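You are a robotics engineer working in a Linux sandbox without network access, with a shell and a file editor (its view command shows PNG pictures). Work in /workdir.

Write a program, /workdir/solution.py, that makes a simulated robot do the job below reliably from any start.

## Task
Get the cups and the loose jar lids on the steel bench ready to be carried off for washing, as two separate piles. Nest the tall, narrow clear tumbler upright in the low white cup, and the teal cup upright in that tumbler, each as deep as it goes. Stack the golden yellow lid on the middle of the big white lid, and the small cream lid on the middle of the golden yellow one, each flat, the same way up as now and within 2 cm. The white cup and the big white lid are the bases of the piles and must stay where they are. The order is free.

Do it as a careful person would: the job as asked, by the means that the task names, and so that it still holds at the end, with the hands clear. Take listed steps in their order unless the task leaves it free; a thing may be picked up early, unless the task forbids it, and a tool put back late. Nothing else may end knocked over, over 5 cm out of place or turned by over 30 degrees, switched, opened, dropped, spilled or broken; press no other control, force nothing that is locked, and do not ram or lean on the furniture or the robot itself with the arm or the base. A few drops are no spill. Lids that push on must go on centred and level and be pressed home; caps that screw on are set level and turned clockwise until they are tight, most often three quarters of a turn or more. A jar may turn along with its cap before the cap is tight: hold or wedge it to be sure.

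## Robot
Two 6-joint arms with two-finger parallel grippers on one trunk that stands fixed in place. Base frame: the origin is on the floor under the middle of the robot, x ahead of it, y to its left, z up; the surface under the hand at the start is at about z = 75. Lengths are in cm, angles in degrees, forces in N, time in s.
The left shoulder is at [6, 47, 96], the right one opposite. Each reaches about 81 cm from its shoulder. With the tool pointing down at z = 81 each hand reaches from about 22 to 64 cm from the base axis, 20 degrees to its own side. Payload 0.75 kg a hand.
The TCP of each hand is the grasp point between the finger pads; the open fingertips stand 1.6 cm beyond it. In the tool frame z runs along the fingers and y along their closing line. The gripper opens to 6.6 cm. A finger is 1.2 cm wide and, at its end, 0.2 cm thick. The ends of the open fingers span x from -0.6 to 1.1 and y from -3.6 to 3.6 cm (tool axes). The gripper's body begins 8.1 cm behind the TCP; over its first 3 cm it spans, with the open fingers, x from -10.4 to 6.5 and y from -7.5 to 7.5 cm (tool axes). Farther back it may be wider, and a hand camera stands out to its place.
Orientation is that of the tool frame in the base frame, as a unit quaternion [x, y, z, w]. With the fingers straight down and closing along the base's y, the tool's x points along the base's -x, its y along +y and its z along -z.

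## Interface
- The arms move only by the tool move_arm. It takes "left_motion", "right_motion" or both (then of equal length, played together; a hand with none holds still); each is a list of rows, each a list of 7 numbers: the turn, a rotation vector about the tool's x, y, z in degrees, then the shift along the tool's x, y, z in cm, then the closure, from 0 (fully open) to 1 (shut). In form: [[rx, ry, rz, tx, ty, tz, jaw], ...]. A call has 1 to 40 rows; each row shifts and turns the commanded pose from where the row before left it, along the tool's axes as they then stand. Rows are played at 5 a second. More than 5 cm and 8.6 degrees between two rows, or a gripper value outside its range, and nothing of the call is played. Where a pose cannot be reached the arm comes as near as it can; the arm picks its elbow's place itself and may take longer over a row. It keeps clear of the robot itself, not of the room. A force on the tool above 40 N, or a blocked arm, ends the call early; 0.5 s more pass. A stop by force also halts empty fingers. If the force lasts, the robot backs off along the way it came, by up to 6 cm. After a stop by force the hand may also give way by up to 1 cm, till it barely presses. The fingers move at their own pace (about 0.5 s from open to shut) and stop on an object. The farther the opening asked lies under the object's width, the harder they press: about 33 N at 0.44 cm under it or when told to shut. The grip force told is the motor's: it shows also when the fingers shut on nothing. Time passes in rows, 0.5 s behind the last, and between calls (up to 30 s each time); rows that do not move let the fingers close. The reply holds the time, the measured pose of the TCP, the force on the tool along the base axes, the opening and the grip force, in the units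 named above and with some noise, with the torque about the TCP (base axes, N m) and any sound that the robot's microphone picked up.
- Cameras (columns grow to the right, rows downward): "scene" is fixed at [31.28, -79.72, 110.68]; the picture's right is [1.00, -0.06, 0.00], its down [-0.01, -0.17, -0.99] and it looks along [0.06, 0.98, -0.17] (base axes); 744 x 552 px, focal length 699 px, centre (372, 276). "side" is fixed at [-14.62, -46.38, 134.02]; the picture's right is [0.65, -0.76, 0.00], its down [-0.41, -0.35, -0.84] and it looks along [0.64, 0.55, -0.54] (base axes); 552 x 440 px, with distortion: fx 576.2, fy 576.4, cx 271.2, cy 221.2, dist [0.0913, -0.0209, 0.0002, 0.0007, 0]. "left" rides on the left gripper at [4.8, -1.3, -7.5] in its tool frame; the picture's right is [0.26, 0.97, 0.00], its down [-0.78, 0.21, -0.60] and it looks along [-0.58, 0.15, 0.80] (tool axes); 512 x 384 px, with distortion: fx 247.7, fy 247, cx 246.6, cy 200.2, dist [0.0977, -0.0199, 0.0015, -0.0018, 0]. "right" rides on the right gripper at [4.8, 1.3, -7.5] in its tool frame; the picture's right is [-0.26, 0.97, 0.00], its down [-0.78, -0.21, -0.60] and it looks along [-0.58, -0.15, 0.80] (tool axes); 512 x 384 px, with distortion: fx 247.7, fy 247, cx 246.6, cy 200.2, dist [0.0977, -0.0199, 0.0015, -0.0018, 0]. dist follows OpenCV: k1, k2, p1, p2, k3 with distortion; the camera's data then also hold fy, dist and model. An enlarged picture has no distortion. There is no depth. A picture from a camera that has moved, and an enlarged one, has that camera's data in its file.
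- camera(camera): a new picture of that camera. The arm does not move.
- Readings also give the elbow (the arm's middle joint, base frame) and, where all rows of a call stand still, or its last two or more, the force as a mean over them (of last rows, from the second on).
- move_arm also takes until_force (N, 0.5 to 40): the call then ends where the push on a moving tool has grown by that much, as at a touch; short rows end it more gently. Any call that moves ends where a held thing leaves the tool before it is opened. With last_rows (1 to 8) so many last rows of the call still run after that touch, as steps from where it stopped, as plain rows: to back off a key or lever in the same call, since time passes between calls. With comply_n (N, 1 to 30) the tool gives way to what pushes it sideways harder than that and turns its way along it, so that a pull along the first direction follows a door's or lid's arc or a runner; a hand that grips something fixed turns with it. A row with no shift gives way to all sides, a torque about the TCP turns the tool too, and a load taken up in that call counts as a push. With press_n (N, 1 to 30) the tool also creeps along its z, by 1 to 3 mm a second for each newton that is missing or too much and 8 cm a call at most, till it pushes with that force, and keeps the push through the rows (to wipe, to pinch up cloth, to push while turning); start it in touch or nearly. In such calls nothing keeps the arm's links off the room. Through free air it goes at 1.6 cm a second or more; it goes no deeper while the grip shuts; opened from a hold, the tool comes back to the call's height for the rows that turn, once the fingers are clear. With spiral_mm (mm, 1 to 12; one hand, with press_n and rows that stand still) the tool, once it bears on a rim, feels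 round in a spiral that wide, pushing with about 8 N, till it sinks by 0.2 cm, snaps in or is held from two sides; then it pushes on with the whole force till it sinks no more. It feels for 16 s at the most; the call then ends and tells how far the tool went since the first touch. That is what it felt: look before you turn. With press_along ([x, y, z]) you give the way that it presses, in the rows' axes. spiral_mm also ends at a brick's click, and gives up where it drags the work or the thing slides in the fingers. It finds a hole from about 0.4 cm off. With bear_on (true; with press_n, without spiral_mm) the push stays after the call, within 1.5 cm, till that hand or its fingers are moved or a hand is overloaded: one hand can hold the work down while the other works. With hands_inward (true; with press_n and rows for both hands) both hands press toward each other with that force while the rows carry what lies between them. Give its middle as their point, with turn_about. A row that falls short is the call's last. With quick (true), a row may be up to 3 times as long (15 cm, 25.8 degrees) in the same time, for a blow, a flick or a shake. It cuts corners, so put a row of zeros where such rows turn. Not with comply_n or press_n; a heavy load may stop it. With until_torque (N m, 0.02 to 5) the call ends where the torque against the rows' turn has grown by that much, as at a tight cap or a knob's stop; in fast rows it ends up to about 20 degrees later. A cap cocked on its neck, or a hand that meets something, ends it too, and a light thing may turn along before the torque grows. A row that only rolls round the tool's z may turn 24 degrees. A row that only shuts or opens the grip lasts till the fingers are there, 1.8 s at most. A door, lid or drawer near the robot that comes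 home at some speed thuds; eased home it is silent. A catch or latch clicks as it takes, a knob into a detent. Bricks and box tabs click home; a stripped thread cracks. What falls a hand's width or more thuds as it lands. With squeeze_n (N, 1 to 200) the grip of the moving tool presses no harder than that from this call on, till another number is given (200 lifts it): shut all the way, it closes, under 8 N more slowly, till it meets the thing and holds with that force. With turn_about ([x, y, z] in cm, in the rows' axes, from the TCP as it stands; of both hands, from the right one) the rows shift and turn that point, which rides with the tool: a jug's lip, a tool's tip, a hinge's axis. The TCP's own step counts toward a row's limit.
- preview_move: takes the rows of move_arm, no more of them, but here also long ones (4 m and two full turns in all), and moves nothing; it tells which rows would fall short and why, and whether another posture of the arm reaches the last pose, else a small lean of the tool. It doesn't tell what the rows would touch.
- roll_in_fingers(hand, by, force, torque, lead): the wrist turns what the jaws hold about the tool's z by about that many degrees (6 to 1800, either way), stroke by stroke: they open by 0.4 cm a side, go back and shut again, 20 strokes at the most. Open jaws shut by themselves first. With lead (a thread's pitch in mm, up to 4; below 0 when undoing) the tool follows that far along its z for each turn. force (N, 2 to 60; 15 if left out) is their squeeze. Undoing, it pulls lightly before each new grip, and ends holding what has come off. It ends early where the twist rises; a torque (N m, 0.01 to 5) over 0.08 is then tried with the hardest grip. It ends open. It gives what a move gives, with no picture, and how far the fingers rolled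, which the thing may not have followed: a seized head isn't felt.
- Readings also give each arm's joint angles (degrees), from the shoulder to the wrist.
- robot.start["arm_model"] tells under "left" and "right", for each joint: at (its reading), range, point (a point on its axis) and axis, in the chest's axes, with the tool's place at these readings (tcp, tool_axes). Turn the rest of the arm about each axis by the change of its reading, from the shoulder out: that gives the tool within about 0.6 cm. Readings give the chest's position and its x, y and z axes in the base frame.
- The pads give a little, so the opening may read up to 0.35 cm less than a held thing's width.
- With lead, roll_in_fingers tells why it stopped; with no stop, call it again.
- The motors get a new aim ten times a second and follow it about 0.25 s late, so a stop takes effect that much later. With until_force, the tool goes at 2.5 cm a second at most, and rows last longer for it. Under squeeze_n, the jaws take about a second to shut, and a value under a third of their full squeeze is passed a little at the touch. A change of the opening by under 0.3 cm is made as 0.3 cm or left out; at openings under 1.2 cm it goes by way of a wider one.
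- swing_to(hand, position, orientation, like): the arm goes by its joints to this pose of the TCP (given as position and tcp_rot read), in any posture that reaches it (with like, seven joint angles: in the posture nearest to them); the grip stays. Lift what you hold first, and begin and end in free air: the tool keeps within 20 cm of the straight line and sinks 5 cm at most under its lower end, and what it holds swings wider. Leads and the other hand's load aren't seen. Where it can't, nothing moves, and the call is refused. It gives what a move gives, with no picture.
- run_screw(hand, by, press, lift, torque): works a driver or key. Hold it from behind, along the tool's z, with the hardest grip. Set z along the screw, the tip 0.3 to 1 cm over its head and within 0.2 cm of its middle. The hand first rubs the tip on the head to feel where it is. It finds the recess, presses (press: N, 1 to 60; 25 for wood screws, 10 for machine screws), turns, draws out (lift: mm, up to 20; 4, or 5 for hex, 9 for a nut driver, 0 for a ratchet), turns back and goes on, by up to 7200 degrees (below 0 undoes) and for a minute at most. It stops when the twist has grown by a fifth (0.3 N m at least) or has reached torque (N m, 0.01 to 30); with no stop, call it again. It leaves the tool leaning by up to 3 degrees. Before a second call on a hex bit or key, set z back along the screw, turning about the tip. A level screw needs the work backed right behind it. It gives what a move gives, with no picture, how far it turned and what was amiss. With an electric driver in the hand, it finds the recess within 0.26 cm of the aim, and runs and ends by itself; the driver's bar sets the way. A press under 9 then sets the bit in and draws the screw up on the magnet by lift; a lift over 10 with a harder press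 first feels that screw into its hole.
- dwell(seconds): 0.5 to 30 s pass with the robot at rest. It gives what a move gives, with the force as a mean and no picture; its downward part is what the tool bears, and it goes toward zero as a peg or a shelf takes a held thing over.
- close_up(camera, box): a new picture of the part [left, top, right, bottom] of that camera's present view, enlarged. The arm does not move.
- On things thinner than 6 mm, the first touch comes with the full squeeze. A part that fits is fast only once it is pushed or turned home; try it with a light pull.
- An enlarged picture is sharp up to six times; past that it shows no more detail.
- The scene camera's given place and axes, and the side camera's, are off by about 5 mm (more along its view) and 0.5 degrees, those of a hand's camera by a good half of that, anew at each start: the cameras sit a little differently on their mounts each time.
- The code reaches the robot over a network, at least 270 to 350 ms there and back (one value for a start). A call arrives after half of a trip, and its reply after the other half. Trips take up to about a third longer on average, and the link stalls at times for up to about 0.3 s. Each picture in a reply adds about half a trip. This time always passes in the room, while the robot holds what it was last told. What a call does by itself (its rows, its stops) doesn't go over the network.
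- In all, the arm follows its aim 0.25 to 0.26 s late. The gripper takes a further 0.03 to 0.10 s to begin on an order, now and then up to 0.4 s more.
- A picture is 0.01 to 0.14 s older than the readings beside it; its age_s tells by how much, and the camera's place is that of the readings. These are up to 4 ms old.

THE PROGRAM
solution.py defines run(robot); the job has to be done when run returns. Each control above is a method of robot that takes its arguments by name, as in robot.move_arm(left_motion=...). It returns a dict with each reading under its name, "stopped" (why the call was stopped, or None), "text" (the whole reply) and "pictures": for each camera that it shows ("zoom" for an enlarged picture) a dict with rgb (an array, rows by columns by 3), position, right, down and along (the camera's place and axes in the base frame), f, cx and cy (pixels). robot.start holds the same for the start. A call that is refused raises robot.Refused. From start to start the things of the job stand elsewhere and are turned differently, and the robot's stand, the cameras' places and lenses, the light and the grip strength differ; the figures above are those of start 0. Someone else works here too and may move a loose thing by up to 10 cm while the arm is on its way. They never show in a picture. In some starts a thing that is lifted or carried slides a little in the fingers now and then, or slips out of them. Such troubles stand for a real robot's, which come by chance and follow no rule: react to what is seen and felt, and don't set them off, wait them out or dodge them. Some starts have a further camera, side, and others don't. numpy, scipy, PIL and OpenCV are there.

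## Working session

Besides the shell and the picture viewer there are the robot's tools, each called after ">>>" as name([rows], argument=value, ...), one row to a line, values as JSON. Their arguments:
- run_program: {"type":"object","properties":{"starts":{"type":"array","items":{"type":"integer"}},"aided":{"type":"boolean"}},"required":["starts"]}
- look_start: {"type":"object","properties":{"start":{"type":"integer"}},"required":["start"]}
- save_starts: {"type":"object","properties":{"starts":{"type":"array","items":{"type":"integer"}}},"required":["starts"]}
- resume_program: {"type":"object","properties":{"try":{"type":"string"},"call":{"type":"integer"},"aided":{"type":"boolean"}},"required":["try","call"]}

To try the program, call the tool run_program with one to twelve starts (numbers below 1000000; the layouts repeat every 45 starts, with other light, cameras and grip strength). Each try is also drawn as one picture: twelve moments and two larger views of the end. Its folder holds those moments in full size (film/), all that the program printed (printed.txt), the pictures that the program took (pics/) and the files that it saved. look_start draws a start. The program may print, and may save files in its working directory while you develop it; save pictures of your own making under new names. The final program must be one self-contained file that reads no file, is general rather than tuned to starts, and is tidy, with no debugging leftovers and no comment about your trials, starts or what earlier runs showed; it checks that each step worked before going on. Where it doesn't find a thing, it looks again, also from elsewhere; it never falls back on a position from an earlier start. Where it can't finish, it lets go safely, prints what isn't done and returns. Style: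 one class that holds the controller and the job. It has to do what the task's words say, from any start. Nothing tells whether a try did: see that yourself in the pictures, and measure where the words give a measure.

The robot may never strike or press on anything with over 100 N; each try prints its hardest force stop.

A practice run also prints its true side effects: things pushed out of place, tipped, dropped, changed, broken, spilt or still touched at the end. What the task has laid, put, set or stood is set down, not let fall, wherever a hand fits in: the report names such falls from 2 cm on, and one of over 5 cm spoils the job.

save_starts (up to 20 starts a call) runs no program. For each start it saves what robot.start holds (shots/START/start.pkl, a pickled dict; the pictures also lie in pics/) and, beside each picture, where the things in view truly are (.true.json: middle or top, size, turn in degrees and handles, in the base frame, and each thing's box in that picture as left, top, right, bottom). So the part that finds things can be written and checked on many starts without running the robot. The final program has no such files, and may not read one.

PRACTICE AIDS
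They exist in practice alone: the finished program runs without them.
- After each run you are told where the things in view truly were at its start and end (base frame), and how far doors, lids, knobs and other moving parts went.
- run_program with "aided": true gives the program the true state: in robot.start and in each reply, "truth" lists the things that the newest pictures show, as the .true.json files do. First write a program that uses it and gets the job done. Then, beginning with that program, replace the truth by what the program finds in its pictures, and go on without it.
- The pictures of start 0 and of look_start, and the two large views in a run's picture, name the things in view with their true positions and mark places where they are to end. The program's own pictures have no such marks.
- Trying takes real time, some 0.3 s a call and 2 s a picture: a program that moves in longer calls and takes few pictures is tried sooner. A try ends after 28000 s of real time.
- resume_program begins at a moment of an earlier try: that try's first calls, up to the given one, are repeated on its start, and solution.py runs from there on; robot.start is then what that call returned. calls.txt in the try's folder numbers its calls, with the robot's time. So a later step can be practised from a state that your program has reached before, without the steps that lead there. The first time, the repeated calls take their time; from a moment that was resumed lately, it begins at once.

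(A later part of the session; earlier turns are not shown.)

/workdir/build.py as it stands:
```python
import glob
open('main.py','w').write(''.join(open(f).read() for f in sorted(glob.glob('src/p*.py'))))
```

```bash
cd /workdir && cat src/p4_job.py
```

```text
# --------------------------------------------------------------------- job

WORK_AREA = np.array([46.0, -5.0, BENCH])
WORK_SIZE = (28, 32)
CHANCE = 0.42         # the support that an outline finds among mere clutter
TRIES = 6             # setbacks after which a thing is left undone


class Job:
    """A step that goes wrong raises RuntimeError; the job then backs off, looks anew and plans anew."""

    def __init__(self, robot):
        self.robot = robot
        self.arms = {hand: make_arm(robot.start, hand) for hand in HANDS}
        self.cameras = {name: make_camera(robot.start, name, self.arms.get(name)) for name in robot.start["pictures"]}
        self.marks = {}       # where each thing is now
        self.past = []        # where things were before; their sightings still tell the cameras' errors
        self.fixtures = []
        self.stats = []   #dbg
        self.setbacks = dict.fromkeys([*THINGS, None], 0)

    def say(self, *words):   #dbg
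        pass   #dbg
#dbg
    # ---- what is where

    def joints(self, arm):
        return arm.read + self.cameras[arm.hand].value[:6]

    def pose(self, arm):
        return forward(arm, self.joints(arm))[:2]

    def other(self, arm):
        return self.arms["left" if arm.hand == "right" else "right"]

    def where(self, shape):
        """A thing's foot and axis."""
        mark = self.marks[shape]
        place, axes = self.pose(mark.arm) if mark.arm else (0.0, np.eye(3))
        return place + axes @ mark.value[:3], axes @ unit(mark.value[3:])

    def foot(self, shape):
        return self.where(shape)[0]

    def held(self):
        return next((shape for shape, mark in self.marks.items() if mark.arm), None)

    def pile(self, shape):
        """The things that share a thing's place on the bench, itself included, from the bottom up."""
        loose = [] if self.marks[shape].arm else [s for s, mark in self.marks.items() if not mark.arm]
        near = [s for s in loose if norm((self.foot(s) - self.foot(shape))[:2]) < max(s.r_top, shape.r_top)]
        return sorted(near, key=lambda s: self.foot(s)[2]) or [shape]

    def goal(self, shape):
        foot, axis = self.where(BASE_OF[shape])
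        return foot + SEAT[shape] * axis

    def placed(self, shape):
        """Whether a thing is where the job wants it, and so is all beneath it."""
        if shape not in self.marks or self.marks[shape].arm:
            return False
        if shape not in BASE_OF:
            return True
        if not self.placed(BASE_OF[shape]):
            return False
        off = self.foot(shape) - self.goal(shape)
        return norm(off[:2]) < 1.0 and abs(off[2]) < 0.5 + LET_GO[shape] and angle_between(self.where(shape)[1], UP) < 7

    def forget(self, shape):
        mark = self.marks.pop(shape, None)
        if mark and mark.fits and not mark.arm:
            self.past = self.past[:20] + [mark]

    def mark(self, shape, foot, axis, freedom, arm=None):
        """Begin a new mark for a thing that has moved or may have."""
        self.forget(shape)
        if arm:
            place, axes = self.pose(arm)
            foot, axis = axes.T @ (foot - place), axes.T @ axis
        self.marks[shape] = make_mark(shape, foot, axis, freedom, arm)

    def adjust(self):
        adjust(self.cameras, self.past + list(self.marks.values()))

    def solids(self, *left_out):
        return self.fixtures + [solid_of(s, *self.where(s)) for s in self.marks if s not in left_out]

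    def space(self, arm, *left_out, other_joints=None):
        other = self.other(arm)
        other_joints = self.joints(other) if other_joints is None else other_joints
        return SimpleNamespace(arm=arm, offset=self.cameras[arm.hand].value[:6], solids=self.solids(*left_out),
                               other_arm=arm_balls(other, other_joints, OPENING))

    # ---- looking

    def picture(self, name, focus=()):
        """A new view from a camera, enlarged round the things in `focus`; None if they are out of its sight."""
        camera = self.cameras[name]
        if focus:
            whole = SimpleNamespace(**vars(camera.given))
            whole.eye, whole.axes = camera_pose(camera, camera.value, {h: a.read for h, a in self.arms.items()})
            points = np.concatenate([rim_points(s, *self.where(s)) for s in focus])
            pixels = project(whole, points)
            if in_picture(whole, pixels).mean() < 0.3:
                return None
            margin, size = 2.5 * pixels_per_cm(whole, points.mean(0)), whole.image.shape[1::-1]
            box = np.clip([pixels.min(0) - margin, pixels.max(0) + margin], 0, size)
            picture = self.robot.close_up(camera=name, box=[int(v) for v in box.ravel()])["pictures"]["zoom"]
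        else:
            picture = self.robot.camera(camera=name)["pictures"][name]
        view = make_view(picture)
        if camera.arm:
            axes = view.axes.T @ camera.given.axes
            camera.arm.read = inverse(camera.arm, view.eye - axes @ camera.given.eye, axes)
            view.dark = dark_parts(view.image)
        view.shot = SimpleNamespace(camera=name, reads={hand: arm.read for hand, arm in self.arms.items()},
                                    widths={hand: arm.width for hand, arm in self.arms.items()})
        return view

    def aim(self, view):
        """Put a view where its camera truly was, as far as that is known by now."""
        camera = self.cameras[view.shot.camera]
        view.eye, view.axes = camera_pose(camera, camera.value, view.shot.reads)
        return view

    def slack(self, camera):
        """How far off (cm) a camera may still show things."""
        marks = self.past + list(self.marks.values())
        count = sum(fit.shot.camera == camera for mark in marks for fit in mark.fits)
        return 0.35 + (2.0 if camera in HANDS else 0.8) / (1 + count)

    def screen(self, view, shape):
        """A test for points of a thing that the arms or other things hide in a view."""
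        solids, shot, balls = self.solids(shape, TUMBLER), view.shot, []
        for hand, arm in self.arms.items():
            q = shot.reads[hand] + self.cameras[hand].value[:6]
            balls.append((np.linspace(arm.shoulder, forward(arm, q)[2], 6), np.full(6, 4.0)))
            if hand != shot.camera:
                balls.append(arm_balls(arm, q, shot.widths[hand]))
        middles, radii = (np.concatenate(part) for part in zip(*balls))
        steps = np.r_[0.5:9:0.6, 9:50:2.0]

        def hidden(points):
            way, far = unit(view.eye - points), norm(view.eye - points)[:, None]
            on_the_way = points[:, None] + np.minimum(steps, far)[..., None] * way[:, None]
            to_ball = middles - points[:, None]
            along = np.clip((to_ball * way[:, None]).sum(-1), 0, far)
            blocked = (distance_to(solids, on_the_way) < -0.25).any(1)
            blocked |= (norm(to_ball - along[..., None] * way[:, None]) < radii).any(1)
            if shot.camera in HANDS:
                blocked |= sample(view.dark, project(view, points)[:, None])[:, 0] > 0
            return blocked
        return hidden

    def fit(self, view, shape, foot, axis, freedom=(0, 0, 0), judged=(0, 1, 2)):
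        """A thing's outline fitted in a view, with its merit: positive where it is likely there.

        `judged` names the parts of its colour that have to be right.
        """
        slack, hidden = self.slack(view.shot.camera), self.screen(view, shape)
        fit = fit_outline(view, shape, foot, axis, np.hypot(np.array([1, 0.6, 1.5]) * slack, freedom), hidden)
        if not fit or fit.seen < 0.25:
            return None
        colour = colour_of(view, shape, fit, hidden)
        right_colour = all(shape.colour[i][0] <= colour[i] <= shape.colour[i][1] for i in judged)
        fit.colour, fit.telling = colour, 3 - len(judged)   #dbg
        fit.merit = fit.seen * ((fit.support if right_colour else 0.25) - CHANCE)
        fit.good = right_colour and fit.support > 0.5
        return fit

    def search(self, shape, views, near, radius, freedom=STANDING, axes=(UP,)):
        """Find a thing at the place on which the views agree best. Tells whether it did."""
        standing, fits = freedom is STANDING, []
        give = (0, 0, 0) if standing else freedom
        on_base = [(self.goal(shape), UP)] if not standing and BASE_OF.get(shape) in self.marks else []
        for view in views:
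            guesses = candidates(self.aim(view), shape, near, radius, axes) + on_base
            fits += [self.fit(view, shape, foot, axis, give) for foot, axis in guesses]
        fits = sorted((fit for fit in fits if fit and fit.good), key=lambda fit: -fit.merit)
        others, tried, best = self.solids(shape, self.held()), [], SimpleNamespace(merit=0.3, fits=[])
        for lead in fits[:16]:
            middle, axis = lead.middle, lead.axis
            if standing:
                sight, axis = middle - lead.eye, UP
                middle = lead.eye + sight * (BENCH + shape.height / 2 - lead.eye[2]) / sight[2]
            foot = middle - shape.height / 2 * axis
            taken = standing and distance_to(others, foot + 0.5 * UP) < shape.r_foot - 1.5
            if taken or any(norm(foot - place) < 1 for place in tried):
                continue
            tried.append(foot)
            group = []
            for view in views:
                reach = 2 * (self.slack(view.shot.camera) + self.slack(lead.shot.camera))
                close = [fit for fit in fits if fit.shot is view.shot and angle_between(fit.axis, axis) < 12
                         and norm(np.cross(unit(fit.middle - view.eye), middle - view.eye)) < reach]
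                group.append(close[0] if close else self.fit(view, shape, foot, axis, np.divide(give, 2)))
            merit = sum(fit.merit for fit in group if fit)
            group = [fit for fit in group if fit and fit.good]
            self.say("  hypothesis", shape.name, foot, axis, merit, len(group))
            if merit > best.merit and len(group) >= 2:
                best = SimpleNamespace(merit=merit, fits=group, foot=foot, axis=axis)
        if best.fits:
            self.mark(shape, best.foot, best.axis, freedom)
            self.marks[shape].fits = best.fits
            self.adjust()
        return bool(best.fits)

    def follow(self, shape, views, closely):
        """Fit a thing where it should be. Tells whether it is there, or None if the views cannot tell.

        A small shift of the thing is believed only if it is watched `closely`.
        """
        mark, (foot, axis) = self.marks[shape], self.where(shape)
        freedom = (0, 0, 0) if mark.fits else np.minimum(mark.freedom, HELD)
        covered = any(norm((self.foot(s) - foot)[:2]) < 3 and self.foot(s)[2] > foot[2] for s in self.marks)
        judged = () if covered else (1, 2)
        fits = [fit for view in views if (fit := self.fit(self.aim(view), shape, foot, axis, freedom, judged))]
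        good = [fit for fit in fits if fit.good]
        self.stats += [(shape.name, f.shot.camera, f.support, f.seen, f.colour, f.telling, bool(mark.arm), closely) for f in fits]   #dbg
        self.say("  follow", shape.name, *[f"{f.shot.camera}:{f.support:.2f}/{f.seen:.2f}{'' if f.good else '!'}" for f in fits])
        if not good or sum(fit.merit for fit in fits) < 0:
            return False if sum(fit.seen for fit in fits) > 0.8 else None
        if mark.fits:
            slopes = np.concatenate([fit.weights[:, :2] for fit in good])
            off = np.concatenate([fit.weights @ (np.r_[fit.middle - foot - shape.height / 2 * axis, 0, 0] + fit.beyond)
                                  for fit in good])
            shift = np.linalg.solve(slopes.T @ slopes + 4 * np.eye(2), slopes.T @ off)
            if norm(shift) > 0.5:
                self.say("  shifted", shape.name, shift, closely)
                if not closely:
                    return True
                self.mark(shape, foot + np.r_[shift, 0], axis, mark.freedom)
        self.marks[shape].fits += good
        return True

    def look(self, *focus):
        """Take new pictures and bring the marks up to date. Returns what follow() says of each thing."""
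        if held := self.held():
            self.mark(held, *self.where(held), HELD, self.marks[held].arm)
        views = [self.picture(name, focus if name in HANDS else tuple(self.marks)) for name in self.cameras]
        views = [view for view in views if view]
        self.views = views   #dbg
        outermost = [s for s in self.marks if s in (self.pile(s)[0], self.pile(s)[-1])]
        there = {shape: self.follow(shape, views, shape in focus) for shape in outermost}
        self.adjust()
        return there

    def check(self, *focus):
        """Look, and make sure that the things in `focus` are seen and that no other has gone elsewhere."""
        for shape, seen in self.look(*focus).items():
            if shape in focus and not seen:
                raise RuntimeError(f"the {shape.name} is not seen where it should be")
            if seen is False and self.pile(shape) == [shape]:
                before = self.foot(shape)
                views = [self.picture(name) for name in self.cameras]
                if self.search(shape, views, np.r_[before[:2], BENCH], 13) and norm(self.foot(shape) - before) > 1:
                    raise RuntimeError(f"the {shape.name} has been moved")

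    def find(self, shape, near):
        """Search for a thing that may have fallen: near a place, all over the bench, then from other poses."""
        def anywhere(views):
            return (self.search(shape, views, WORK_AREA, WORK_SIZE, FALLEN)
                    or shape in PINCH and self.search(shape, views, WORK_AREA, WORK_SIZE, FALLEN, lying_axes(shape)))

        self.forget(shape)
        near, views = np.r_[near[:2], BENCH], [self.picture(name) for name in self.cameras]
        if self.search(shape, views, near, 13, FALLEN) or anywhere(views):
            return
        for offset in ((-16, 12, 27), (-6, 18, 30), (-20, 5, 31)):
            for arm in self.arms.values():
                place = np.maximum(near + np.array(offset) * [1, arm.side, 1], [22, -np.inf, 0])
                pose = lookout(self.cameras[arm.hand], place, near)
                if not arm.closure and self.route(arm, pose)[1] > 2:
                    self.travel(arm, pose)
                    views.append(self.picture(arm.hand))
                    self.travel(arm, self.post(arm, near, near))
            if anywhere(views[-6:]):
                return
        self.say("NOT FOUND", shape.name)

    def survey(self):
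        """Look over the bench from several poses, find everything and learn the arms' errors."""
        for arm in sorted(self.arms.values(), key=lambda arm: arm.side * self.pose(arm)[0][1]):
            place, axes = self.pose(arm)
            self.glide(arm, [(np.r_[place[:2], max(place[2], 110)], axes)], 4)
            self.swing(arm, np.array([27, 20 * arm.side, 110.0]), tool_axes(-30 * arm.side, 0))
< truncated lines 289-303 >
... fit in fits if fit and fit.good] or mark.fits
        self.adjust()
        self.views = views   #dbg
        for shape in THINGS:
            if shape not in self.marks:
                self.find(shape, WORK_AREA)

    # ---- moving

    def note(self, reply):
        """Take in the readings after a move."""
        self.reply = reply   #dbg
        for hand, arm in self.arms.items():
            arm.read, arm.width = inverse(arm, *read_pose(reply, hand)), reply[hand + "_width"]
        if reply["stopped"]:
            self.say("STOPPED", [(s.name, self.foot(s)) for s in self.marks if self.marks[s].arm], reply.get("sound"), reply["text"].split("\n")[-1][:150])
            raise RuntimeError(f"a move was stopped: {reply['stopped']}")

    def swing(self, arm, place, axes):
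        """Go to a read pose by the robot's own path; afterwards the commanded pose is known exactly."""
        orientation = Rotation.from_matrix(axes).as_quat().tolist()
        self.note(self.robot.swing_to(hand=arm.hand, position=place.tolist(), orientation=orientation,
                                      like=self.robot.start[arm.hand + "_joint angles"]))
        arm.command, arm.trim = (place, axes), np.zeros(3)

    def drive(self, arm, path, free=True):
        """Lead an arm through true joint angles, aiming past each by what weight and friction take off.

        In `free` air, what the move misses by corrects the next.
        """
        aims, way, last = [], np.zeros(6), arm.read
        for q in path - self.cameras[arm.hand].value[:6]:
            turning = np.abs(q - last) > np.radians(0.08)
            way, last = np.where(turning, np.sign(q - last), way), np.where(turning, q, last)
            aims.append(q + lag(arm, q, way))
        rows = []
        for aim in aims + [aims[-1], aims[-1], q + lag(arm, q, 0)]:
            place, axes = forward(arm, aim)[:2]
            rows += rows_between(arm.command, (place + arm.trim, axes), arm.closure)
            arm.command = place + arm.trim, axes
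        try:
            for first in range(0, len(rows), 40):
                self.note(self.robot.move_arm(**{arm.hand + "_motion": rows[first:first + 40]}))
        except (RuntimeError, self.robot.Refused):
            arm.command = resting_command(arm)
            raise
        miss = forward(arm, arm.read)[0] - forward(arm, q)[0]
        self.say("  drive", arm.hand, len(rows), miss, arm.trim, self.reply[arm.hand + "_contact_force"], arm.width)
        if norm(miss) > 3:
            raise RuntimeError(f"the {arm.hand} hand did not get where it was sent")
        if free:
            arm.trim = arm.trim - 0.3 * miss

    def glide(self, arm, poses, step, free=True):
        """Move the tool along straight lines through poses, `step` cm in a fifth of a second."""
        stops = [self.pose(arm), *poses]
        legs = [inverse(arm, *line(a, b, step, 2 * step + 1)) for a, b in zip(stops, stops[1:])]
        self.drive(arm, np.concatenate(legs), free)

    def settle(self, arm, pose, step):
        """Glide to a pose and correct until the readings put the tool there."""
        for _ in range(4):
            self.glide(arm, [pose], step)
            if norm(self.pose(arm)[0] - pose[0]) < 0.2:
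                break

    def lift(self, arm, height):
        place, axes = self.pose(arm)
        self.glide(arm, [(place + height * UP, axes)], 0.6)

    def route(self, arm, pose):
        return free_route(self.space(arm), self.joints(arm), inverse(arm, *pose))

    def travel(self, arm, pose):
        """Bring an empty hand to a pose, round whatever is in the way."""
        if norm(self.pose(arm)[0] - pose[0]) < 0.5 and np.allclose(self.pose(arm)[1], pose[1], atol=0.02):
            return
        path, room = self.route(arm, pose)
        self.say(" travel", arm.hand, pose[0], room)
        if room < min(0.0, clearance(self.space(arm), self.joints(arm), OPENING)):
            raise RuntimeError(f"the {arm.hand} hand has no free way")
        self.drive(arm, path)

    def post(self, arm, beside, target):
        """A pose, well to the arm's own side of a place, from which its hand watches a target."""
        place = np.array([28, arm.side * np.clip(arm.side * beside[1] + 30, 14, 34), 107])
        return lookout(self.cameras[arm.hand], place, target)

    def set_fingers(self, arm, closure):
        arm.closure = closure
        self.note(self.robot.move_arm(**{arm.hand + "_motion": [[0.0] * 6 + [closure]] * 2}))
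        self.say(" grip", arm.hand, closure, arm.width, self.reply[arm.hand + "_finger_force"], self.reply[arm.hand + "_contact_force"])

    def loosen(self, arm):
        self.set_fingers(arm, max(0.0, 1 - (arm.width + 1.7) / OPENING))

    def withdraw(self, arm):
        """Take the loosened fingers straight up, then open them and stand back."""
        place, axes = self.pose(arm)
        self.lift(arm, 3)
        arm.closure = 0.0
        self.glide(arm, [(look_place(place, axes), axes)], 1.5)

    # ---- taking and putting

    def carry_plan(self, arm, shape, start, grip, other_joints=None):
        base = BASE_OF[shape]
        space = self.space(arm, shape, *self.pile(base), other_joints=other_joints)
        return carry_path(space, shape, start, grip, self.goal(shape), solid_of(base, *self.where(base)))

    def choose_grasp(self, shape):
        """The arm and the grasp that leave most room for taking a thing and for putting it."""
        (foot, axis), goal, best = self.where(shape), self.goal(shape), None
        for arm in self.arms.values():
            post = self.post(self.other(arm), (foot + goal) / 2, (foot + 4 * goal) / 5 + 0.8 * shape.height * UP)
            watcher = inverse(self.other(arm), *post)
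            space = self.space(arm, *self.pile(shape), other_joints=watcher)
            for grasp in grasp_poses(space, shape, foot, axis, self.rise(shape)):
                if best and grasp.room - grasp.cost <= best.worth:
                    break
                grip = grasp.axes.T @ (foot - grasp.place), grasp.axes.T @ axis
                carry = self.carry_plan(arm, shape, grasp.lifted, grip, watcher)
                grasp.arm, grasp.post, grasp.room = arm, post, min(grasp.room, carry.room)
                grasp.worth = grasp.room - grasp.cost - carry.cost
                if not best or grasp.worth > best.worth:
                    best = grasp
        if best.room < 0:
            raise RuntimeError(f"there is no room to take the {shape.name}")
        return best

    def rise(self, shape):
        """How far a thing has to be lifted to be clear of what it stands on or in, and to be turned upright."""
        foot, axis = self.where(shape)
        tops = [self.foot(s)[2] + s.height for s in self.pile(shape) if s != shape]
        return max([2.0, (shape.height - 1.5) * (1 - axis[2])] + [top + HOVER - foot[2] for top in tops])

    def require_grip(self, arm, shape):
        if not grips(arm, shape):
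            raise RuntimeError(f"the {shape.name} is not in the fingers")

    def grip(self, arm, shape):
        self.set_fingers(arm, 1.0)
        self.require_grip(arm, shape)
        self.mark(shape, *self.where(shape), HELD, arm)

    def take(self, shape):
        """Grip a thing and lift it clear."""
        (foot, axis), rise, grasp = self.where(shape), self.rise(shape), self.choose_grasp(shape)
        arm, axes = grasp.arm, grasp.axes
        self.say("TAKE", shape.name, arm.hand, grasp.room, bearing(-axes[:, 0]), angle_between(axes[:, 2], -UP), axes.T @ (foot - grasp.place))
        self.travel(self.other(arm), grasp.post)
        self.travel(arm, (look_place(grasp.place, axes), axes))
        for height, step in ((1.3 + PINCH.get(shape, shape.height), 1.5), (0, 0.75)):
            self.check(shape)
            shift = self.foot(shape) - foot + shape.height * (self.where(shape)[1] - axis)
            if norm(shift) > 1.0:
                raise RuntimeError(f"the {shape.name} has been moved")
            self.settle(arm, (grasp.place + shift + height * axis, axes), step)
        self.grip(arm, shape)
        self.lift(arm, rise)
        if angle_between(axis, UP) > 8:
            self.glide(arm, [(self.pose(arm)[0], grasp.lifted[1])], 1.5)
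        self.require_grip(arm, shape)
        self.check(shape)

    def upright(self, arm, shape, foot, yaw=0.0):
        """The tool pose that holds a thing upright with its foot at a place."""
        axes = about(2, np.radians(yaw)) @ turn_between(self.where(shape)[1], UP) @ self.pose(arm)[1]
        return foot - axes @ self.marks[shape].value[:3], axes

    def release(self, arm, shape, foot, freedom):
        """Lower a held thing to a foot place and let it go."""
        self.glide(arm, [self.upright(arm, shape, foot)], 0.6, free=False)
        self.require_grip(arm, shape)
        self.loosen(arm)
        self.mark(shape, foot, UP, freedom)

    def put(self, shape):
        """Carry a held thing to its base, line it up and set it down."""
        arm, base, grip = self.marks[shape].arm, BASE_OF[shape], self.marks[shape].value
        carry = self.carry_plan(arm, shape, self.pose(arm), (grip[:3], unit(grip[3:])))
        self.say("PUT", shape.name, carry.room, carry.cost)
        if carry.room < 0:
            self.set_aside(shape)
            raise RuntimeError(f"there is no room to put the {shape.name} with this grasp")
        self.glide(arm, carry.poses, 1.5)
        for _ in range(4):
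            self.require_grip(arm, shape)
            self.check(shape, base)
            hover = np.r_[self.goal(shape)[:2], self.foot(base)[2] + base.height + 0.8]
            off = self.foot(shape) - hover
            self.say(" off", off)
            self.settle(arm, self.upright(arm, shape, hover), 0.5)
            if norm(off[:2]) < 0.4:
                break
        else:
            raise RuntimeError(f"the {shape.name} does not line up with its base")
        self.release(arm, shape, self.goal(shape) + LET_GO[shape] * UP, LAID)
        if shape == TEAL_CUP:
            self.seat(arm, shape)
        self.withdraw(arm)
        self.check(shape)
        if not self.placed(shape):
            raise RuntimeError(f"the {shape.name} does not sit as it should")

    def seat(self, arm, shape):
        """While a cup has caught high in its base, lift it a little, turn it and let it in again."""
        for _ in range(3):
            self.mark(shape, self.goal(shape) + LET_GO[shape] / 2 * UP, UP, LAID)
            seen = self.look(shape)[shape]
            height = (self.foot(shape) - self.goal(shape))[2]
            self.say(" seat", height)
            if not seen or height < 0.45 or not self.placed(shape):
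                return
            self.grip(arm, shape)
            loose = self.goal(shape) + (LET_GO[shape] + 0.8) * UP
            space = self.space(arm, *self.pile(BASE_OF[shape]), shape)
            turned = max((self.upright(arm, shape, loose, yaw) for yaw in (18, -18)),
                         key=lambda pose: clearance(space, inverse(arm, *pose), OPENING))
            self.glide(arm, [self.upright(arm, shape, loose), turned], 0.6, free=False)
            self.release(arm, shape, self.goal(shape) + LET_GO[shape] * UP, LAID)

    def set_aside(self, shape):
        """Stand a held thing on the nearest free spot of the bench."""
        arm, grip, space = self.marks[shape].arm, self.marks[shape].value, self.space(self.marks[shape].arm, shape)
        spots = np.array(combinations(np.arange(-16, 17, 2.0), np.arange(-16, 17, 2.0), 0)).T + WORK_AREA
        spots = spots[distance_to(space.solids, spots + UP) > shape.r_top + 2]
        spots = spots[np.argsort(norm(spots - self.foot(shape)))[:40:2]]
        plans = [carry_path(space, shape, self.pose(arm), (grip[:3], unit(grip[3:])), spot, Solid(spot, np.zeros(3), 2))
                 for spot in spots]
        best = np.argmax([min(plan.room, 2) - 0.02 * rank for rank, plan in enumerate(plans)])
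        self.say("ASIDE", shape.name, spots[best], plans[best].room)
        self.glide(arm, plans[best].poses, 1.5)
        self.look(shape)
        self.release(arm, shape, spots[best], STANDING)
        self.withdraw(arm)
        self.check(shape)

    # ---- the whole

    def recover(self):
        """After a setback: let go of what is not properly held, back off, and find everything anew."""
        last_seen = {shape: self.foot(shape) for shape in self.marks}
        if (shape := self.held()) and not grips(self.marks[shape].arm, shape):
            self.forget(shape)
        for arm in self.arms.values():
            if any(mark.arm is arm for mark in self.marks.values()):
                self.lift(arm, np.clip(self.foot(BASE_OF[self.held()])[2] + 12 - self.foot(self.held())[2], 0, 1.5))
            elif self.pose(arm)[0][2] < 100:
                if arm.closure:
                    self.loosen(arm)
                self.withdraw(arm)
                self.swing(arm, *resting_command(arm))
        there = self.look()
        for shape in THINGS:
            if shape not in self.marks or (there.get(shape) is False and shape != self.held()
                                           and self.pile(shape)[-1] == shape):
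                self.find(shape, last_seen.get(shape, WORK_AREA))

    def next_thing(self):
        """The first thing that is not in place yet and can be put there."""
        ready = (shape for shape, base in BASE_OF.items() if shape in self.marks and self.placed(base))
        return next((shape for shape in ready if not self.placed(shape) and self.setbacks[shape] < TRIES), None)

    def step(self):
        """Do the next thing that is to be done. Tells whether there was none."""
        shape, held = self.next_thing(), self.held()
        if held:
            self.put(held) if held == shape else self.set_aside(held)
        elif shape:
            self.take(self.pile(shape)[-1])
        else:
            middle = np.mean([self.foot(s) for s in self.marks] or [WORK_AREA], 0)
            for arm in self.arms.values():
                self.travel(arm, self.post(arm, middle, middle))
            self.check(*[s for s in self.marks if self.pile(s)[-1] == s])
        return not (shape or held or self.next_thing())

    def run(self):
        upset = False
        while self.setbacks[None] < 3:
            try:
                if not self.fixtures:
                    self.survey()
                elif upset:
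                    self.recover()
                upset = False
                if self.step():
                    break
            except (RuntimeError, self.robot.Refused) as trouble:
                print(f"Setback: {trouble}.")
                self.say("SETBACK", trouble)
                self.setbacks[self.next_thing()] += 1
                upset = True
        for shape, base in BASE_OF.items():
            if not self.placed(shape):
                print(f"Not done: the {shape.name} is not in place on the {base.name}.")


def run(robot):
    Job(robot).run()
```

```bash
cd /workdir && sed -n 280,308p src/p4_job.py; cat viz.py tools_common.py t_stats.py | head -120; ls runs | tail -30
```

```text
                return
        self.say("NOT FOUND", shape.name)

    def survey(self):
        """Look over the bench from several poses, find everything and learn the arms' errors."""
        for arm in sorted(self.arms.values(), key=lambda arm: arm.side * self.pose(arm)[0][1]):
            place, axes = self.pose(arm)
            self.glide(arm, [(np.r_[place[:2], max(place[2], 110)], axes)], 4)
            self.swing(arm, np.array([27, 20 * arm.side, 110.0]), tool_axes(-30 * arm.side, 0))
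        views = [self.picture(name) for name in self.cameras]
        for arm in self.arms.values():
            for x, y, z, heading, tilt in ((40, 12, 105, 70, 5), (30, 17, 103, -8, 8), (27, 26, 108, 45, 20)):
                self.glide(arm, [(np.array([x, y * arm.side, z]), tool_axes(-heading * arm.side, tilt))], 4)
                views.append(self.picture(arm.hand))
        for shape in THINGS:
            self.search(shape, views, WORK_AREA, WORK_SIZE)
        polisher = find_block([self.aim(view) for view in views], (-15, 14), (8.5, 8.5, 9), BENCH + 10.5)
        nozzles = find_block(views, (18, 36), (4, 8, 3), BENCH + 19)
        if polisher is None or nozzles is None:
            raise RuntimeError("the appliances next to the cups are not seen")
        self.fixtures = appliances(polisher, nozzles)
        for shape, mark in self.marks.items():
            fits = [self.fit(view, shape, *self.where(shape)) for view in views]
            mark.fits = [fit for fit in fits if fit and fit.good] or mark.fits
        self.adjust()
        self.views = views   #dbg
        for shape in THINGS:
            if shape not in self.marks:
                self.find(shape, WORK_AREA)
import cv2, numpy as np, main as M
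NAME={'tooth glass':M.TUMBLER,'weighing cup':M.WHITE_CUP,'rinsing cup':M.TEAL_CUP,'day cream lid':M.GOLD_LID,'night cream lid':M.WHITE_LID,'eye balm lid':M.CREAM_LID}
def bgr(view): return np.clip(view.image[...,::-1],0,255).astype(np.uint8).copy()
def draw(im,view,shape,foot,axis,col=(0,0,255),k=1):
    m,v=M.outline(shape,np.array(foot,float),axis,view.eye,36)
    for u,l in zip(M.project(view,m),M.norm(v)):
        if l>1e-3 and np.abs(u).max()<1e4: cv2.circle(im,tuple(np.round(((u+.5)*k-.5)*16).astype(int)),14,col,-1,cv2.LINE_AA,4)
    return im
def grid(ims,cols,w,out):
    h=w*3//4; o=[]
    for im in ims:
        lab=''
        if isinstance(im,tuple): im,lab=im
        s=min(w/im.shape[1],h/im.shape[0])
        im=cv2.resize(im,None,fx=s,fy=s,interpolation=cv2.INTER_AREA if s<1 else cv2.INTER_CUBIC)[:h,:w]
        im=np.pad(im,((0,h-im.shape[0]),(0,w-im.shape[1]),(0,0))).copy()
        cv2.putText(im,lab,(4,14),0,0.45,(0,0,0),3); cv2.putText(im,lab,(4,14),0,0.45,(0,255,255),1); o.append(im)
    while len(o)%cols: o.append(np.zeros((h,w,3),np.uint8))
    cv2.imwrite(out,np.vstack([np.hstack(o[i:i+cols]) for i in range(0,len(o),cols)]))
import pickle, json, numpy as np, glob, os
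def load(s):
    st=pickle.load(open(f'shots/{s}/start.pkl','rb'))
    th={}
    for f in glob.glob(f'shots/{s}/pics/*.true.json'):
        for t in json.load(open(f))['things']:
            th.setdefault(t['name'],t)
    return st,th
import glob,re,sys,pickle,numpy as np
from main import THINGS
np.set_printoptions(precision=2,suppress=True,linewidth=200)
runs=[d for p in sys.argv[1:] for d in sorted(glob.glob(f'runs/{p}*'))]
for d in runs:
    last=None
    for l in open(d+'/log.txt'):
        if 'TAKE' in l or ' seat' in l: last=None
        m=re.search(r'== look (.{7}) err\[([^\]]*)\] tilt (\S+) z(\S+) .*? w(\S+) grip\[([^\]]*)\]',l)
        if m:
            g=np.array(m[6].split(),float)
            if last is not None and np.linalg.norm(g-last)>0.3: print('slide',d[5:],m[1],last,g-last,'w',m[5],'tilt',m[3],'err',m[2])
            last=g
S=[s for d in runs for s in pickle.load(open(d+'/stats.pkl','rb'))]
for sh in THINGS:
    for tel in (0,1):
        C=np.array([s[4] for s in S if s[0]==sh.name and s[2]>0.6 and s[5]==tel and s[3]>0.5])
        if len(C):
            lo,hi=np.array(sh.colour).T; bad=((C<lo)|(C>hi))[:,tel:].any(1).mean()
            print(f'{sh.name[:9]:9s}',tel,len(C),'p1',np.percentile(C,1,0),'p50',np.percentile(C,50,0),'p99',np.percentile(C,99,0),'bad %.3f'%bad)
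# weakest merit sums for things in focus
W=[]
for d in runs:
    L=open(d+'/log.txt').read().split('\n'); fol={}
    for l in L:
        m=re.search(r'follow (\w+ \w+) ?(.*)',l)
        if m: fol[m[1][:7]]=(sum(float(b)*((0.25 if c else float(a))-0.42) for a,b,c in re.findall(r':([\d.-]+)/([\d.]+)(!?)',m[2])),l)
        if '== look' in l:
            names=re.findall(r'(.{7}) err\[([^\]]*)\]',l)
            if len(names)<=2:
                for n,e in names:
                    if n in fol and np.abs(np.array(e.split(),float)).max()<1.5: W.append((fol[n][0],d[5:],fol[n][1][:110]))
for w in sorted(W)[:8]: print('%.2f'%w[0],*w[1:])
008_start1
008_start15
008_start2
008_start3
008_start7
008_start8
009_start4
009_start5
009_start6
009_start7
010_start10
010_start11
010_start12
010_start13
010_start14
010_start16
010_start17
010_start9
011_start18
011_start19
011_start20
011_start21
011_start22
011_start23
011_start24
011_start25
011_start26
011_start27
011_start28
011_start29
```

```bash
cd /workdir && python3 build.py && python3 -c "import main"
```

```text
(no output)
```

>>> run_program(starts=[20,28,45,46,47,48,53,60], aided=true)

```text
start 20: the program ran to its end; ended at 303 s after 180 calls; force stops 0; side effects: none; picture: runs/012_start20/film.png
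truly, at the start (base frame, cm): tooth glass middle [54.6, -16.1, 80.3], turned 103.0 degrees; weighing cup middle [32.1, -15.4, 78.0], turned -96.0 degrees; rinsing cup middle [51.9, -4.4, 79.3], turned -133.0 degrees; day cream lid middle [49.0, 5.0, 75.6], turned 90.0 degrees; night cream lid middle [37.0, 7.0, 75.6], turned 90.0 degrees; eye balm lid middle [45.0, 15.0, 75.6], turned 90.0 degrees; right trainer middle [41.0, -76.9, 81.0], turned -180.0 degrees; left trainer middle [43.0, -65.0, 81.0], turned 180.0 degrees; shoe polisher switch middle [53.5, 28.0, 85.0], slid to 0.0 (shut 0.0, open 2.2); polishing brush middle [63.0, 9.3, 87.0], turned to -0.0 degrees (shut 0.0, open 360.0); catch jug middle [38.5, -100.0, 80.5], turned -90.0 degrees; shoe polisher middle [63.0, 24.0, 85.0], turned -90.0 degrees; spin dryer lid middle [59.8, -100.0, 105.7], turned to -0.0 degrees (shut 0.0, open 95.0); spin dryer middle [56.9, -100.0, 90.0], turned -90.0 degrees; shoe dryer start button middle [64.7, -47.0, 89.0], slid to -0.0 (shut 0.0, open 0.3)
truly, at the end (base frame, cm): tooth glass middle [32.0, -15.4, 80.7], turned 48.0 degrees; weighing cup middle [32.1, -15.4, 78.0], turned -96.0 degrees; rinsing cup middle [32.0, -15.4, 84.2], turned 175.0 degrees; day cream lid middle [36.8, 6.9, 76.9], turned 90.0 degrees; night cream lid middle [36.9, 6.8, 75.6], turned 90.0 degrees; eye balm lid middle [36.9, 6.9, 78.2], turned 75.0 degrees; shoe polisher switch middle [53.5, 28.0, 85.0], slid to 0.0 (shut 0.0, open 2.2); left ankle boot middle [37.0, 57.0, 84.3], turned 90.0 degrees; shoe polisher middle [63.0, 24.0, 85.0], turned -90.0 degrees; shoe dryer middle [53.5, -37.0, 87.5], turned -90.0 degrees; shoe dryer start button middle [64.7, -47.0, 89.0], slid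 to -0.0 (shut 0.0, open 0.3); polishing brush middle [63.0, 9.3, 87.0], turned to -0.0 degrees (shut 0.0, open 360.0); left trainer middle [43.0, -65.0, 81.0], turned 180.0 degrees
truly, parts that move: shoe polisher switch slides from 0 (shut) to 22 (open) mm: 0 at the start, 0 to 0 on the way, 0 at the end; polishing brush turns from 0 (shut) to 360 (open) degrees: -0 at the start, -0 to -0 on the way, -0 at the end; spin dryer lid turns from 0 (shut) to 95 (open) degrees: -0 at the start, -0 to -0 on the way, -0 at the end; shoe dryer start button slides from 0 (shut) to 3 (open) mm: -0 at the start, -0 to -0 on the way, -0 at the end

start 28: the program ran to its end; ended at 341 s after 211 calls; force stops 0; side effects: none; picture: runs/012_start28/film.png
truly, at the start (base frame, cm): tooth glass middle [52.8, -21.7, 80.3], turned 76.0 degrees; weighing cup middle [30.8, -8.0, 78.0], turned -175.0 degrees; rinsing cup middle [63.9, -6.1, 79.3], turned 118.0 degrees; day cream lid middle [49.0, 0.0, 75.6], turned 90.0 degrees; night cream lid middle [37.0, 2.0, 75.6], turned 90.0 degrees; eye balm lid middle [45.0, 10.0, 75.6], turned 90.0 degrees; right trainer middle [41.0, -81.9, 81.0], turned -180.0 degrees; left trainer middle [43.0, -70.0, 81.0], turned 180.0 degrees; shoe polisher switch middle [53.5, 23.0, 85.0], slid to 0.0 (shut 0.0, open 2.2); polishing brush middle [63.0, 4.3, 87.0], turned to -0.0 degrees (shut 0.0, open 360.0); catch jug middle [38.5, -105.0, 80.5], turned -90.0 degrees; shoe polisher middle [63.0, 19.0, 85.0], turned -90.0 degrees; spin dryer lid middle [59.8, -105.0, 105.7], turned to -0.0 degrees (shut 0.0, open 95.0)
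truly, at the end (base frame, cm): tooth glass middle [30.8, -7.9, 80.7], turned 65.0 degrees; weighing cup middle [30.8, -8.0, 78.0], turned -175.0 degrees; rinsing cup middle [30.8, -7.9, 83.0], turned 98.0 degrees; day cream lid middle [37.0, 2.1, 76.9], turned -1.0 degrees; night cream lid middle [37.0, 2.0, 75.6], turned 90.0 degrees; eye balm lid middle [36.9, 2.1, 78.2], turned 90.0 degrees; left ankle boot middle [37.0, 52.0, 84.3], turned 90.0 degrees; shoe polisher middle [63.0, 19.0, 85.0], turned -90.0 degrees; shoe dryer middle [53.5, -42.0, 87.5], turned -90.0 degrees; shoe dryer start button middle [64.7, -52.0, 89.0], slid to -0.0 (shut 0.0, open 0.3)
truly, parts that move: shoe polisher switch slides from 0 (shut) to 22 (open) mm: 0 at the start, 0 to 0 on the way, 0 at the end; polishing brush turns from 0 (shut) to 360 (open) degrees: -0 at the start, -0 to -0 on the way, -0 at the end; spin dryer lid turns from 0 (shut) to 95 (open) degrees: -0 at the start, -0 to -0 on the way, -0 at the end; shoe dryer start button slides from 0 (shut) to 3 (open) mm: -0 at the start, -0 to -0 on the way, -0 at the end

start 45: the program ran to its end; ended at 288 s after 164 calls; force stops 0; side effects: none; picture: runs/012_start45/film.png
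truly, at the start (base frame, cm): tooth glass middle [50.1, -22.7, 80.3], turned -96.0 degrees; weighing cup middle [36.0, -15.4, 78.0], turned 20.0 degrees; rinsing cup middle [58.1, -7.3, 79.3], turned 14.0 degrees; day cream lid middle [44.0, 0.0, 75.6], turned 90.0 degrees; night cream lid middle [32.0, 2.0, 75.6], turned 90.0 degrees; eye balm lid middle [40.0, 10.0, 75.6], turned 90.0 degrees; shoe polisher switch middle [48.5, 23.0, 85.0], slid to 0.0 (shut 0.0, open 2.2); polishing brush middle [58.0, 4.3, 87.0], turned to -0.0 degrees (shut 0.0, open 360.0); shoe dryer middle [48.5, -42.0, 87.5], turned -90.0 degrees; shoe polisher middle [58.0, 19.0, 85.0], turned -90.0 degrees; shoe dryer start button middle [59.7, -52.0, 89.0], slid to -0.0 (shut 0.0, open 0.3)
truly, at the end (base frame, cm): tooth glass middle [35.9, -15.3, 80.7], turned -101.0 degrees; weighing cup middle [36.0, -15.4, 78.0], turned 20.0 degrees; rinsing cup middle [35.9, -15.3, 83.0], turned 13.0 degrees; day cream lid middle [32.0, 1.9, 76.9], turned 87.0 degrees; night cream lid middle [32.0, 2.0, 75.6], turned 90.0 degrees; eye balm lid middle [32.1, 1.9, 78.2], turned 88.0 degrees; shoe polisher switch middle [48.5, 23.0, 85.0], slid to 0.0 (shut 0.0, open 2.2); shoe polisher middle [58.0, 19.0, 85.0], turned -90.0 degrees; left ankle boot middle [32.0, 52.0, 84.3], turned 90.0 degrees; shoe dryer middle [48.5, -42.0, 87.5], turned -90.0 degrees; dehumidifier switch middle [51.5, 55.0, 108.0], slid to 0.0 (shut 0.0, open 2.0); shoe dryer start button middle [59.7, -52.0, 89.0], slid to -0.0 (shut 0.0, open 0.3); polishing brush middle [58.0, 4.3, 87.0], turned to -0.0 degrees (shut 0.0, open 360.0)
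truly, parts that move: shoe polisher switch slides from 0 (shut) to 22 (open) mm: 0 at the start, 0 to 0 on the way, 0 at the end; polishing brush turns from 0 (shut) to 360 (open) degrees: -0 at the start, -0 to -0 on the way, -0 at the end; shoe dryer start button slides from 0 (shut) to 3 (open) mm: -0 at the start, -0 to -0 on the way, -0 at the end; dehumidifier switch slides from 0 (shut) to 20 (open) mm: 0 at the start, 0 to 0 on the way, 0 at the end

start 46: the program ran to its end; ended at 302 s after 184 calls; force stops 0; side effects: none; picture: runs/012_start46/film.png
truly, at the start (base frame, cm): tooth glass middle [43.5, -16.0, 80.3], turned 180.0 degrees; weighing cup middle [30.5, -8.4, 78.0], turned -92.0 degrees; rinsing cup middle [54.4, -6.8, 79.3], turned 118.0 degrees; day cream lid middle [49.0, 5.0, 75.6], turned 90.0 degrees; night cream lid middle [37.0, 7.0, 75.6], turned 90.0 degrees; eye balm lid middle [45.0, 15.0, 75.6], turned 90.0 degrees; shoe polisher switch middle [53.5, 28.0, 85.0], slid to 0.0 (shut 0.0, open 2.2); polishing brush middle [63.0, 9.3, 87.0], turned to -0.0 degrees (shut 0.0, open 360.0); shoe dryer middle [53.5, -37.0, 87.5], turned -90.0 degrees
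truly, at the end (base frame, cm): tooth glass middle [30.6, -8.2, 80.7], turned 179.0 degrees; weighing cup middle [30.5, -8.4, 78.0], turned -92.0 degrees; rinsing cup middle [30.6, -8.2, 83.0], turned 113.0 degrees; day cream lid middle [37.0, 6.7, 76.9], turned 76.0 degrees; night cream lid middle [37.1, 6.7, 75.6], turned 90.0 degrees; eye balm lid middle [37.1, 6.8, 78.2], turned 90.0 degrees; shoe polisher switch middle [53.5, 28.0, 85.0], slid to 0.0 (shut 0.0, open 2.2); left ankle boot middle [37.0, 57.0, 84.3], turned 90.0 degrees; shoe polisher middle [63.0, 24.0, 85.0], turned -90.0 degrees; dehumidifier switch middle [56.5, 60.0, 108.0], slid to 0.0 (shut 0.0, open 2.0); shoe dryer middle [53.5, -37.0, 87.5], turned -90.0 degrees; shoe dryer start button middle [64.7, -47.0, 89.0], slid to -0.0 (shut 0.0, open 0.3); polishing brush middle [63.0, 9.3, 87.0], turned to -0.0 degrees (shut 0.0, open 360.0)
truly, parts that move: shoe polisher switch slides from 0 (shut) to 22 (open) mm: 0 at the start, 0 to 0 on the way, 0 at the end; polishing brush turns from 0 (shut) to 360 (open) degrees: -0 at the start, -0 to -0 on the way, -0 at the end; dehumidifier switch slides from 0 (shut) to 20 (open) mm: 0 at the start, 0 to 0 on the way, 0 at the end; shoe dryer start button slides from 0 (shut) to 3 (open) mm: -0 at the start, -0 to -0 on the way, -0 at the end
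Setback: the clear tumbler is not seen where it should be.

start 47: the program ran to its end; ended at 280 s after 162 calls; force stops 0; side effects: none; picture: runs/012_start47/film.png
truly, at the start (base frame, cm): tooth glass middle [47.8, -20.5, 80.3], turned -179.0 degrees; weighing cup middle [32.7, -18.3, 78.0], turned 69.0 degrees; rinsing cup middle [60.6, -21.2, 79.3], turned -69.0 degrees; day cream lid middle [49.0, -5.0, 75.6], turned 90.0 degrees; night cream lid middle [37.0, -3.0, 75.6], turned 90.0 degrees; eye balm lid middle [45.0, 5.0, 75.6], turned 90.0 degrees; shoe polisher switch middle [53.5, 18.0, 85.0], slid to 0.0 (shut 0.0, open 2.2); polishing brush middle [63.0, -0.7, 87.0], turned to -0.0 degrees (shut 0.0, open 360.0); shoe polisher middle [63.0, 14.0, 85.0], turned -90.0 degrees
truly, at the end (base frame, cm): tooth glass middle [32.7, -18.3, 80.7], turned 176.0 degrees; weighing cup middle [32.7, -18.3, 78.0], turned 69.0 degrees; rinsing cup middle [32.7, -18.3, 82.9], turned -74.0 degrees; day cream lid middle [37.0, -2.9, 76.9], turned 90.0 degrees; night cream lid middle [37.0, -3.0, 75.6], turned 90.0 degrees; eye balm lid middle [37.0, -3.1, 78.2], turned 90.0 degrees; shoe polisher switch middle [53.5, 18.0, 85.0], slid to 0.0 (shut 0.0, open 2.2); left ankle boot middle [37.0, 47.0, 84.3], turned 90.0 degrees; shoe polisher middle [63.0, 14.0, 85.0], turned -90.0 degrees; dehumidifier switch middle [56.5, 50.0, 108.0], slid to 0.0 (shut 0.0, open 2.0); shoe dryer middle [53.5, -47.0, 87.5], turned -90.0 degrees
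truly, parts that move: shoe polisher switch slides from 0 (shut) to 22 (open) mm: 0 at the start, 0 to 0 on the way, 0 at the end; polishing brush turns from 0 (shut) to 360 (open) degrees: -0 at the start, -0 to -0 on the way, -0 at the end; dehumidifier switch slides from 0 (shut) to 20 (open) mm: 0 at the start, 0 to 0 on the way, 0 at the end

start 48: the program ran to its end; ended at 282 s after 167 calls; force stops 0; side effects: none; picture: runs/012_start48/film.png
truly, at the start (base frame, cm): tooth glass middle [51.8, -20.0, 80.3], turned -91.0 degrees; weighing cup middle [30.3, -17.3, 78.0], turned -22.0 degrees; rinsing cup middle [44.2, -10.6, 79.3], turned 171.0 degrees; day cream lid middle [44.0, 0.0, 75.6], turned 90.0 degrees; night cream lid middle [32.0, 2.0, 75.6], turned 90.0 degrees; eye balm lid middle [40.0, 10.0, 75.6], turned 90.0 degrees; shoe polisher switch middle [48.5, 23.0, 85.0], slid to 0.0 (shut 0.0, open 2.2); polishing brush middle [58.0, 4.3, 87.0], turned to -0.0 degrees (shut 0.0, open 360.0); shoe dryer middle [48.5, -42.0, 87.5], turned -90.0 degrees; shoe polisher middle [58.0, 19.0, 85.0], turned -90.0 degrees
truly, at the end (base frame, cm): tooth glass middle [30.2, -17.3, 80.7], turned -97.0 degrees; weighing cup middle [30.3, -17.3, 78.0], turned -22.0 degrees; rinsing cup middle [30.2, -17.4, 83.0], turned -169.0 degrees; day cream lid middle [32.0, 2.0, 76.9], turned 90.0 degrees; night cream lid middle [32.0, 2.0, 75.6], turned 90.0 degrees; eye balm lid middle [32.0, 1.9, 78.2], turned 90.0 degrees; shoe polisher switch middle [48.5, 23.0, 85.0], slid to 0.0 (shut 0.0, open 2.2); shoe polisher middle [58.0, 19.0, 85.0], turned -90.0 degrees; left ankle boot middle [32.0, 52.0, 84.3], turned 90.0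 degrees; shoe dryer middle [48.5, -42.0, 87.5], turned -90.0 degrees; dehumidifier switch middle [51.5, 55.0, 108.0], slid to 0.0 (shut 0.0, open 2.0); polishing brush middle [58.0, 4.3, 87.0], turned to -0.0 degrees (shut 0.0, open 360.0)
truly, parts that move: shoe polisher switch slides from 0 (shut) to 22 (open) mm: 0 at the start, 0 to 0 on the way, 0 at the end; polishing brush turns from 0 (shut) to 360 (open) degrees: -0 at the start, -0 to -0 on the way, -0 at the end; dehumidifier switch slides from 0 (shut) to 20 (open) mm: 0 at the start, 0 to 0 on the way, 0 at the end

start 53: the program ran to its end; ended at 323 s after 183 calls; force stops 0; side effects: none; picture: runs/012_start53/film.png
truly, at the start (base frame, cm): tooth glass middle [49.0, -11.3, 80.3], turned 0.0 degrees; weighing cup middle [36.6, -10.1, 78.0], turned -72.0 degrees; rinsing cup middle [59.7, -5.0, 79.3], turned -30.0 degrees; day cream lid middle [49.0, 0.0, 75.6], turned 90.0 degrees; night cream lid middle [37.0, 2.0, 75.6], turned 90.0 degrees; eye balm lid middle [45.0, 10.0, 75.6], turned 90.0 degrees; shoe polisher switch middle [53.5, 23.0, 85.0], slid to 0.0 (shut 0.0, open 2.2); polishing brush middle [63.0, 4.3, 87.0], turned to -0.0 degrees (shut 0.0, open 360.0); shoe polisher middle [63.0, 19.0, 85.0], turned -90.0 degrees
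truly, at the end (base frame, cm): tooth glass middle [36.5, -10.3, 80.7], turned 52.0 degrees; weighing cup middle [36.5, -10.4, 78.0], turned -72.0 degrees; rinsing cup middle [36.5, -10.3, 84.2], turned 33.0 degrees; day cream lid middle [37.1, 2.0, 76.9], turned 90.0 degrees; night cream lid middle [37.0, 2.0, 75.6], turned 90.0 degrees; eye balm lid middle [37.1, 2.0, 78.2], turned 90.0 degrees; shoe polisher switch middle [53.5, 23.0, 85.0], slid to 0.0 (shut 0.0, open 2.2); left ankle boot middle [37.0, 52.0, 84.3], turned 90.0 degrees; shoe polisher middle [63.0, 19.0, 85.0], turned -90.0 degrees; shoe dryer middle [53.5, -42.0, 87.5], turned -90.0 degrees
truly, parts that move: shoe polisher switch slides from 0 (shut) to 22 (open) mm: 0 at the start, 0 to 0 on the way, 0 at the end; polishing brush turns from 0 (shut) to 360 (open) degrees: -0 at the start, -0 to -0 on the way, -0 at the end; dehumidifier switch slides from 0 (shut) to 20 (open) mm: 0 at the start, 0 to 0 on the way, 0 at the end

start 60: the program ran to its end; ended at 283 s after 160 calls; force stops 0; side effects: none; picture: runs/012_start60/film.png
truly, at the start (base frame, cm): tooth glass middle [43.5, -19.9, 80.3], turned 8.0 degrees; weighing cup middle [30.7, -8.0, 78.0], turned -93.0 degrees; rinsing cup middle [53.8, -22.2, 79.3], turned -101.0 degrees; day cream lid middle [44.0, 0.0, 75.6], turned 90.0 degrees; night cream lid middle [32.0, 2.0, 75.6], turned 90.0 degrees; eye balm lid middle [40.0, 10.0, 75.6], turned 90.0 degrees; polishing brush middle [58.0, 4.3, 87.0], turned to -0.0 degrees (shut 0.0, open 360.0); shoe dryer middle [48.5, -42.0, 87.5], turned -90.0 degrees; shoe polisher middle [58.0, 19.0, 85.0], turned -90.0 degrees; shoe dryer start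 button middle [59.7, -52.0, 89.0], slid to -0.0 (shut 0.0, open 0.3)
truly, at the end (base frame, cm): tooth glass middle [30.8, -8.1, 80.7], turned 2.0 degrees; weighing cup middle [30.7, -8.0, 78.0], turned -93.0 degrees; rinsing cup middle [30.7, -8.1, 83.0], turned -107.0 degrees; day cream lid middle [32.2, 1.9, 76.9], turned 33.0 degrees; night cream lid middle [32.0, 2.0, 75.6], turned 90.0 degrees; eye balm lid middle [32.2, 1.9, 78.2], turned 120.0 degrees; shoe polisher switch middle [48.5, 23.0, 85.0], slid to 0.0 (shut 0.0, open 2.2); left ankle boot middle [32.0, 52.0, 84.3], turned 90.0 degrees; dehumidifier switch middle [51.5, 55.0, 108.0], slid to 0.0 (shut 0.0, open 2.0); shoe polisher middle [58.0, 19.0, 85.0], turned -90.0 degrees; shoe dryer middle [48.5, -42.0, 87.5], turned -90.0 degrees; polishing brush middle [58.0, 4.3, 87.0], turned to -0.0 degrees (shut 0.0, open 360.0)
truly, parts that move: polishing brush turns from 0 (shut) to 360 (open) degrees: -0 at the start, -0 to -0 on the way, -0 at the end; shoe dryer start button slides from 0 (shut) to 3 (open) mm: -0 at the start, -0 to -0 on the way, -0 at the end; shoe polisher switch slides from 0 (shut) to 22 (open) mm: 0 at the start, 0 to 0 on the way, 0 at the end; dehumidifier switch slides from 0 (shut) to 20 (open) mm: 0 at the start, 0 to 0 on the way, 0 at the end
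```

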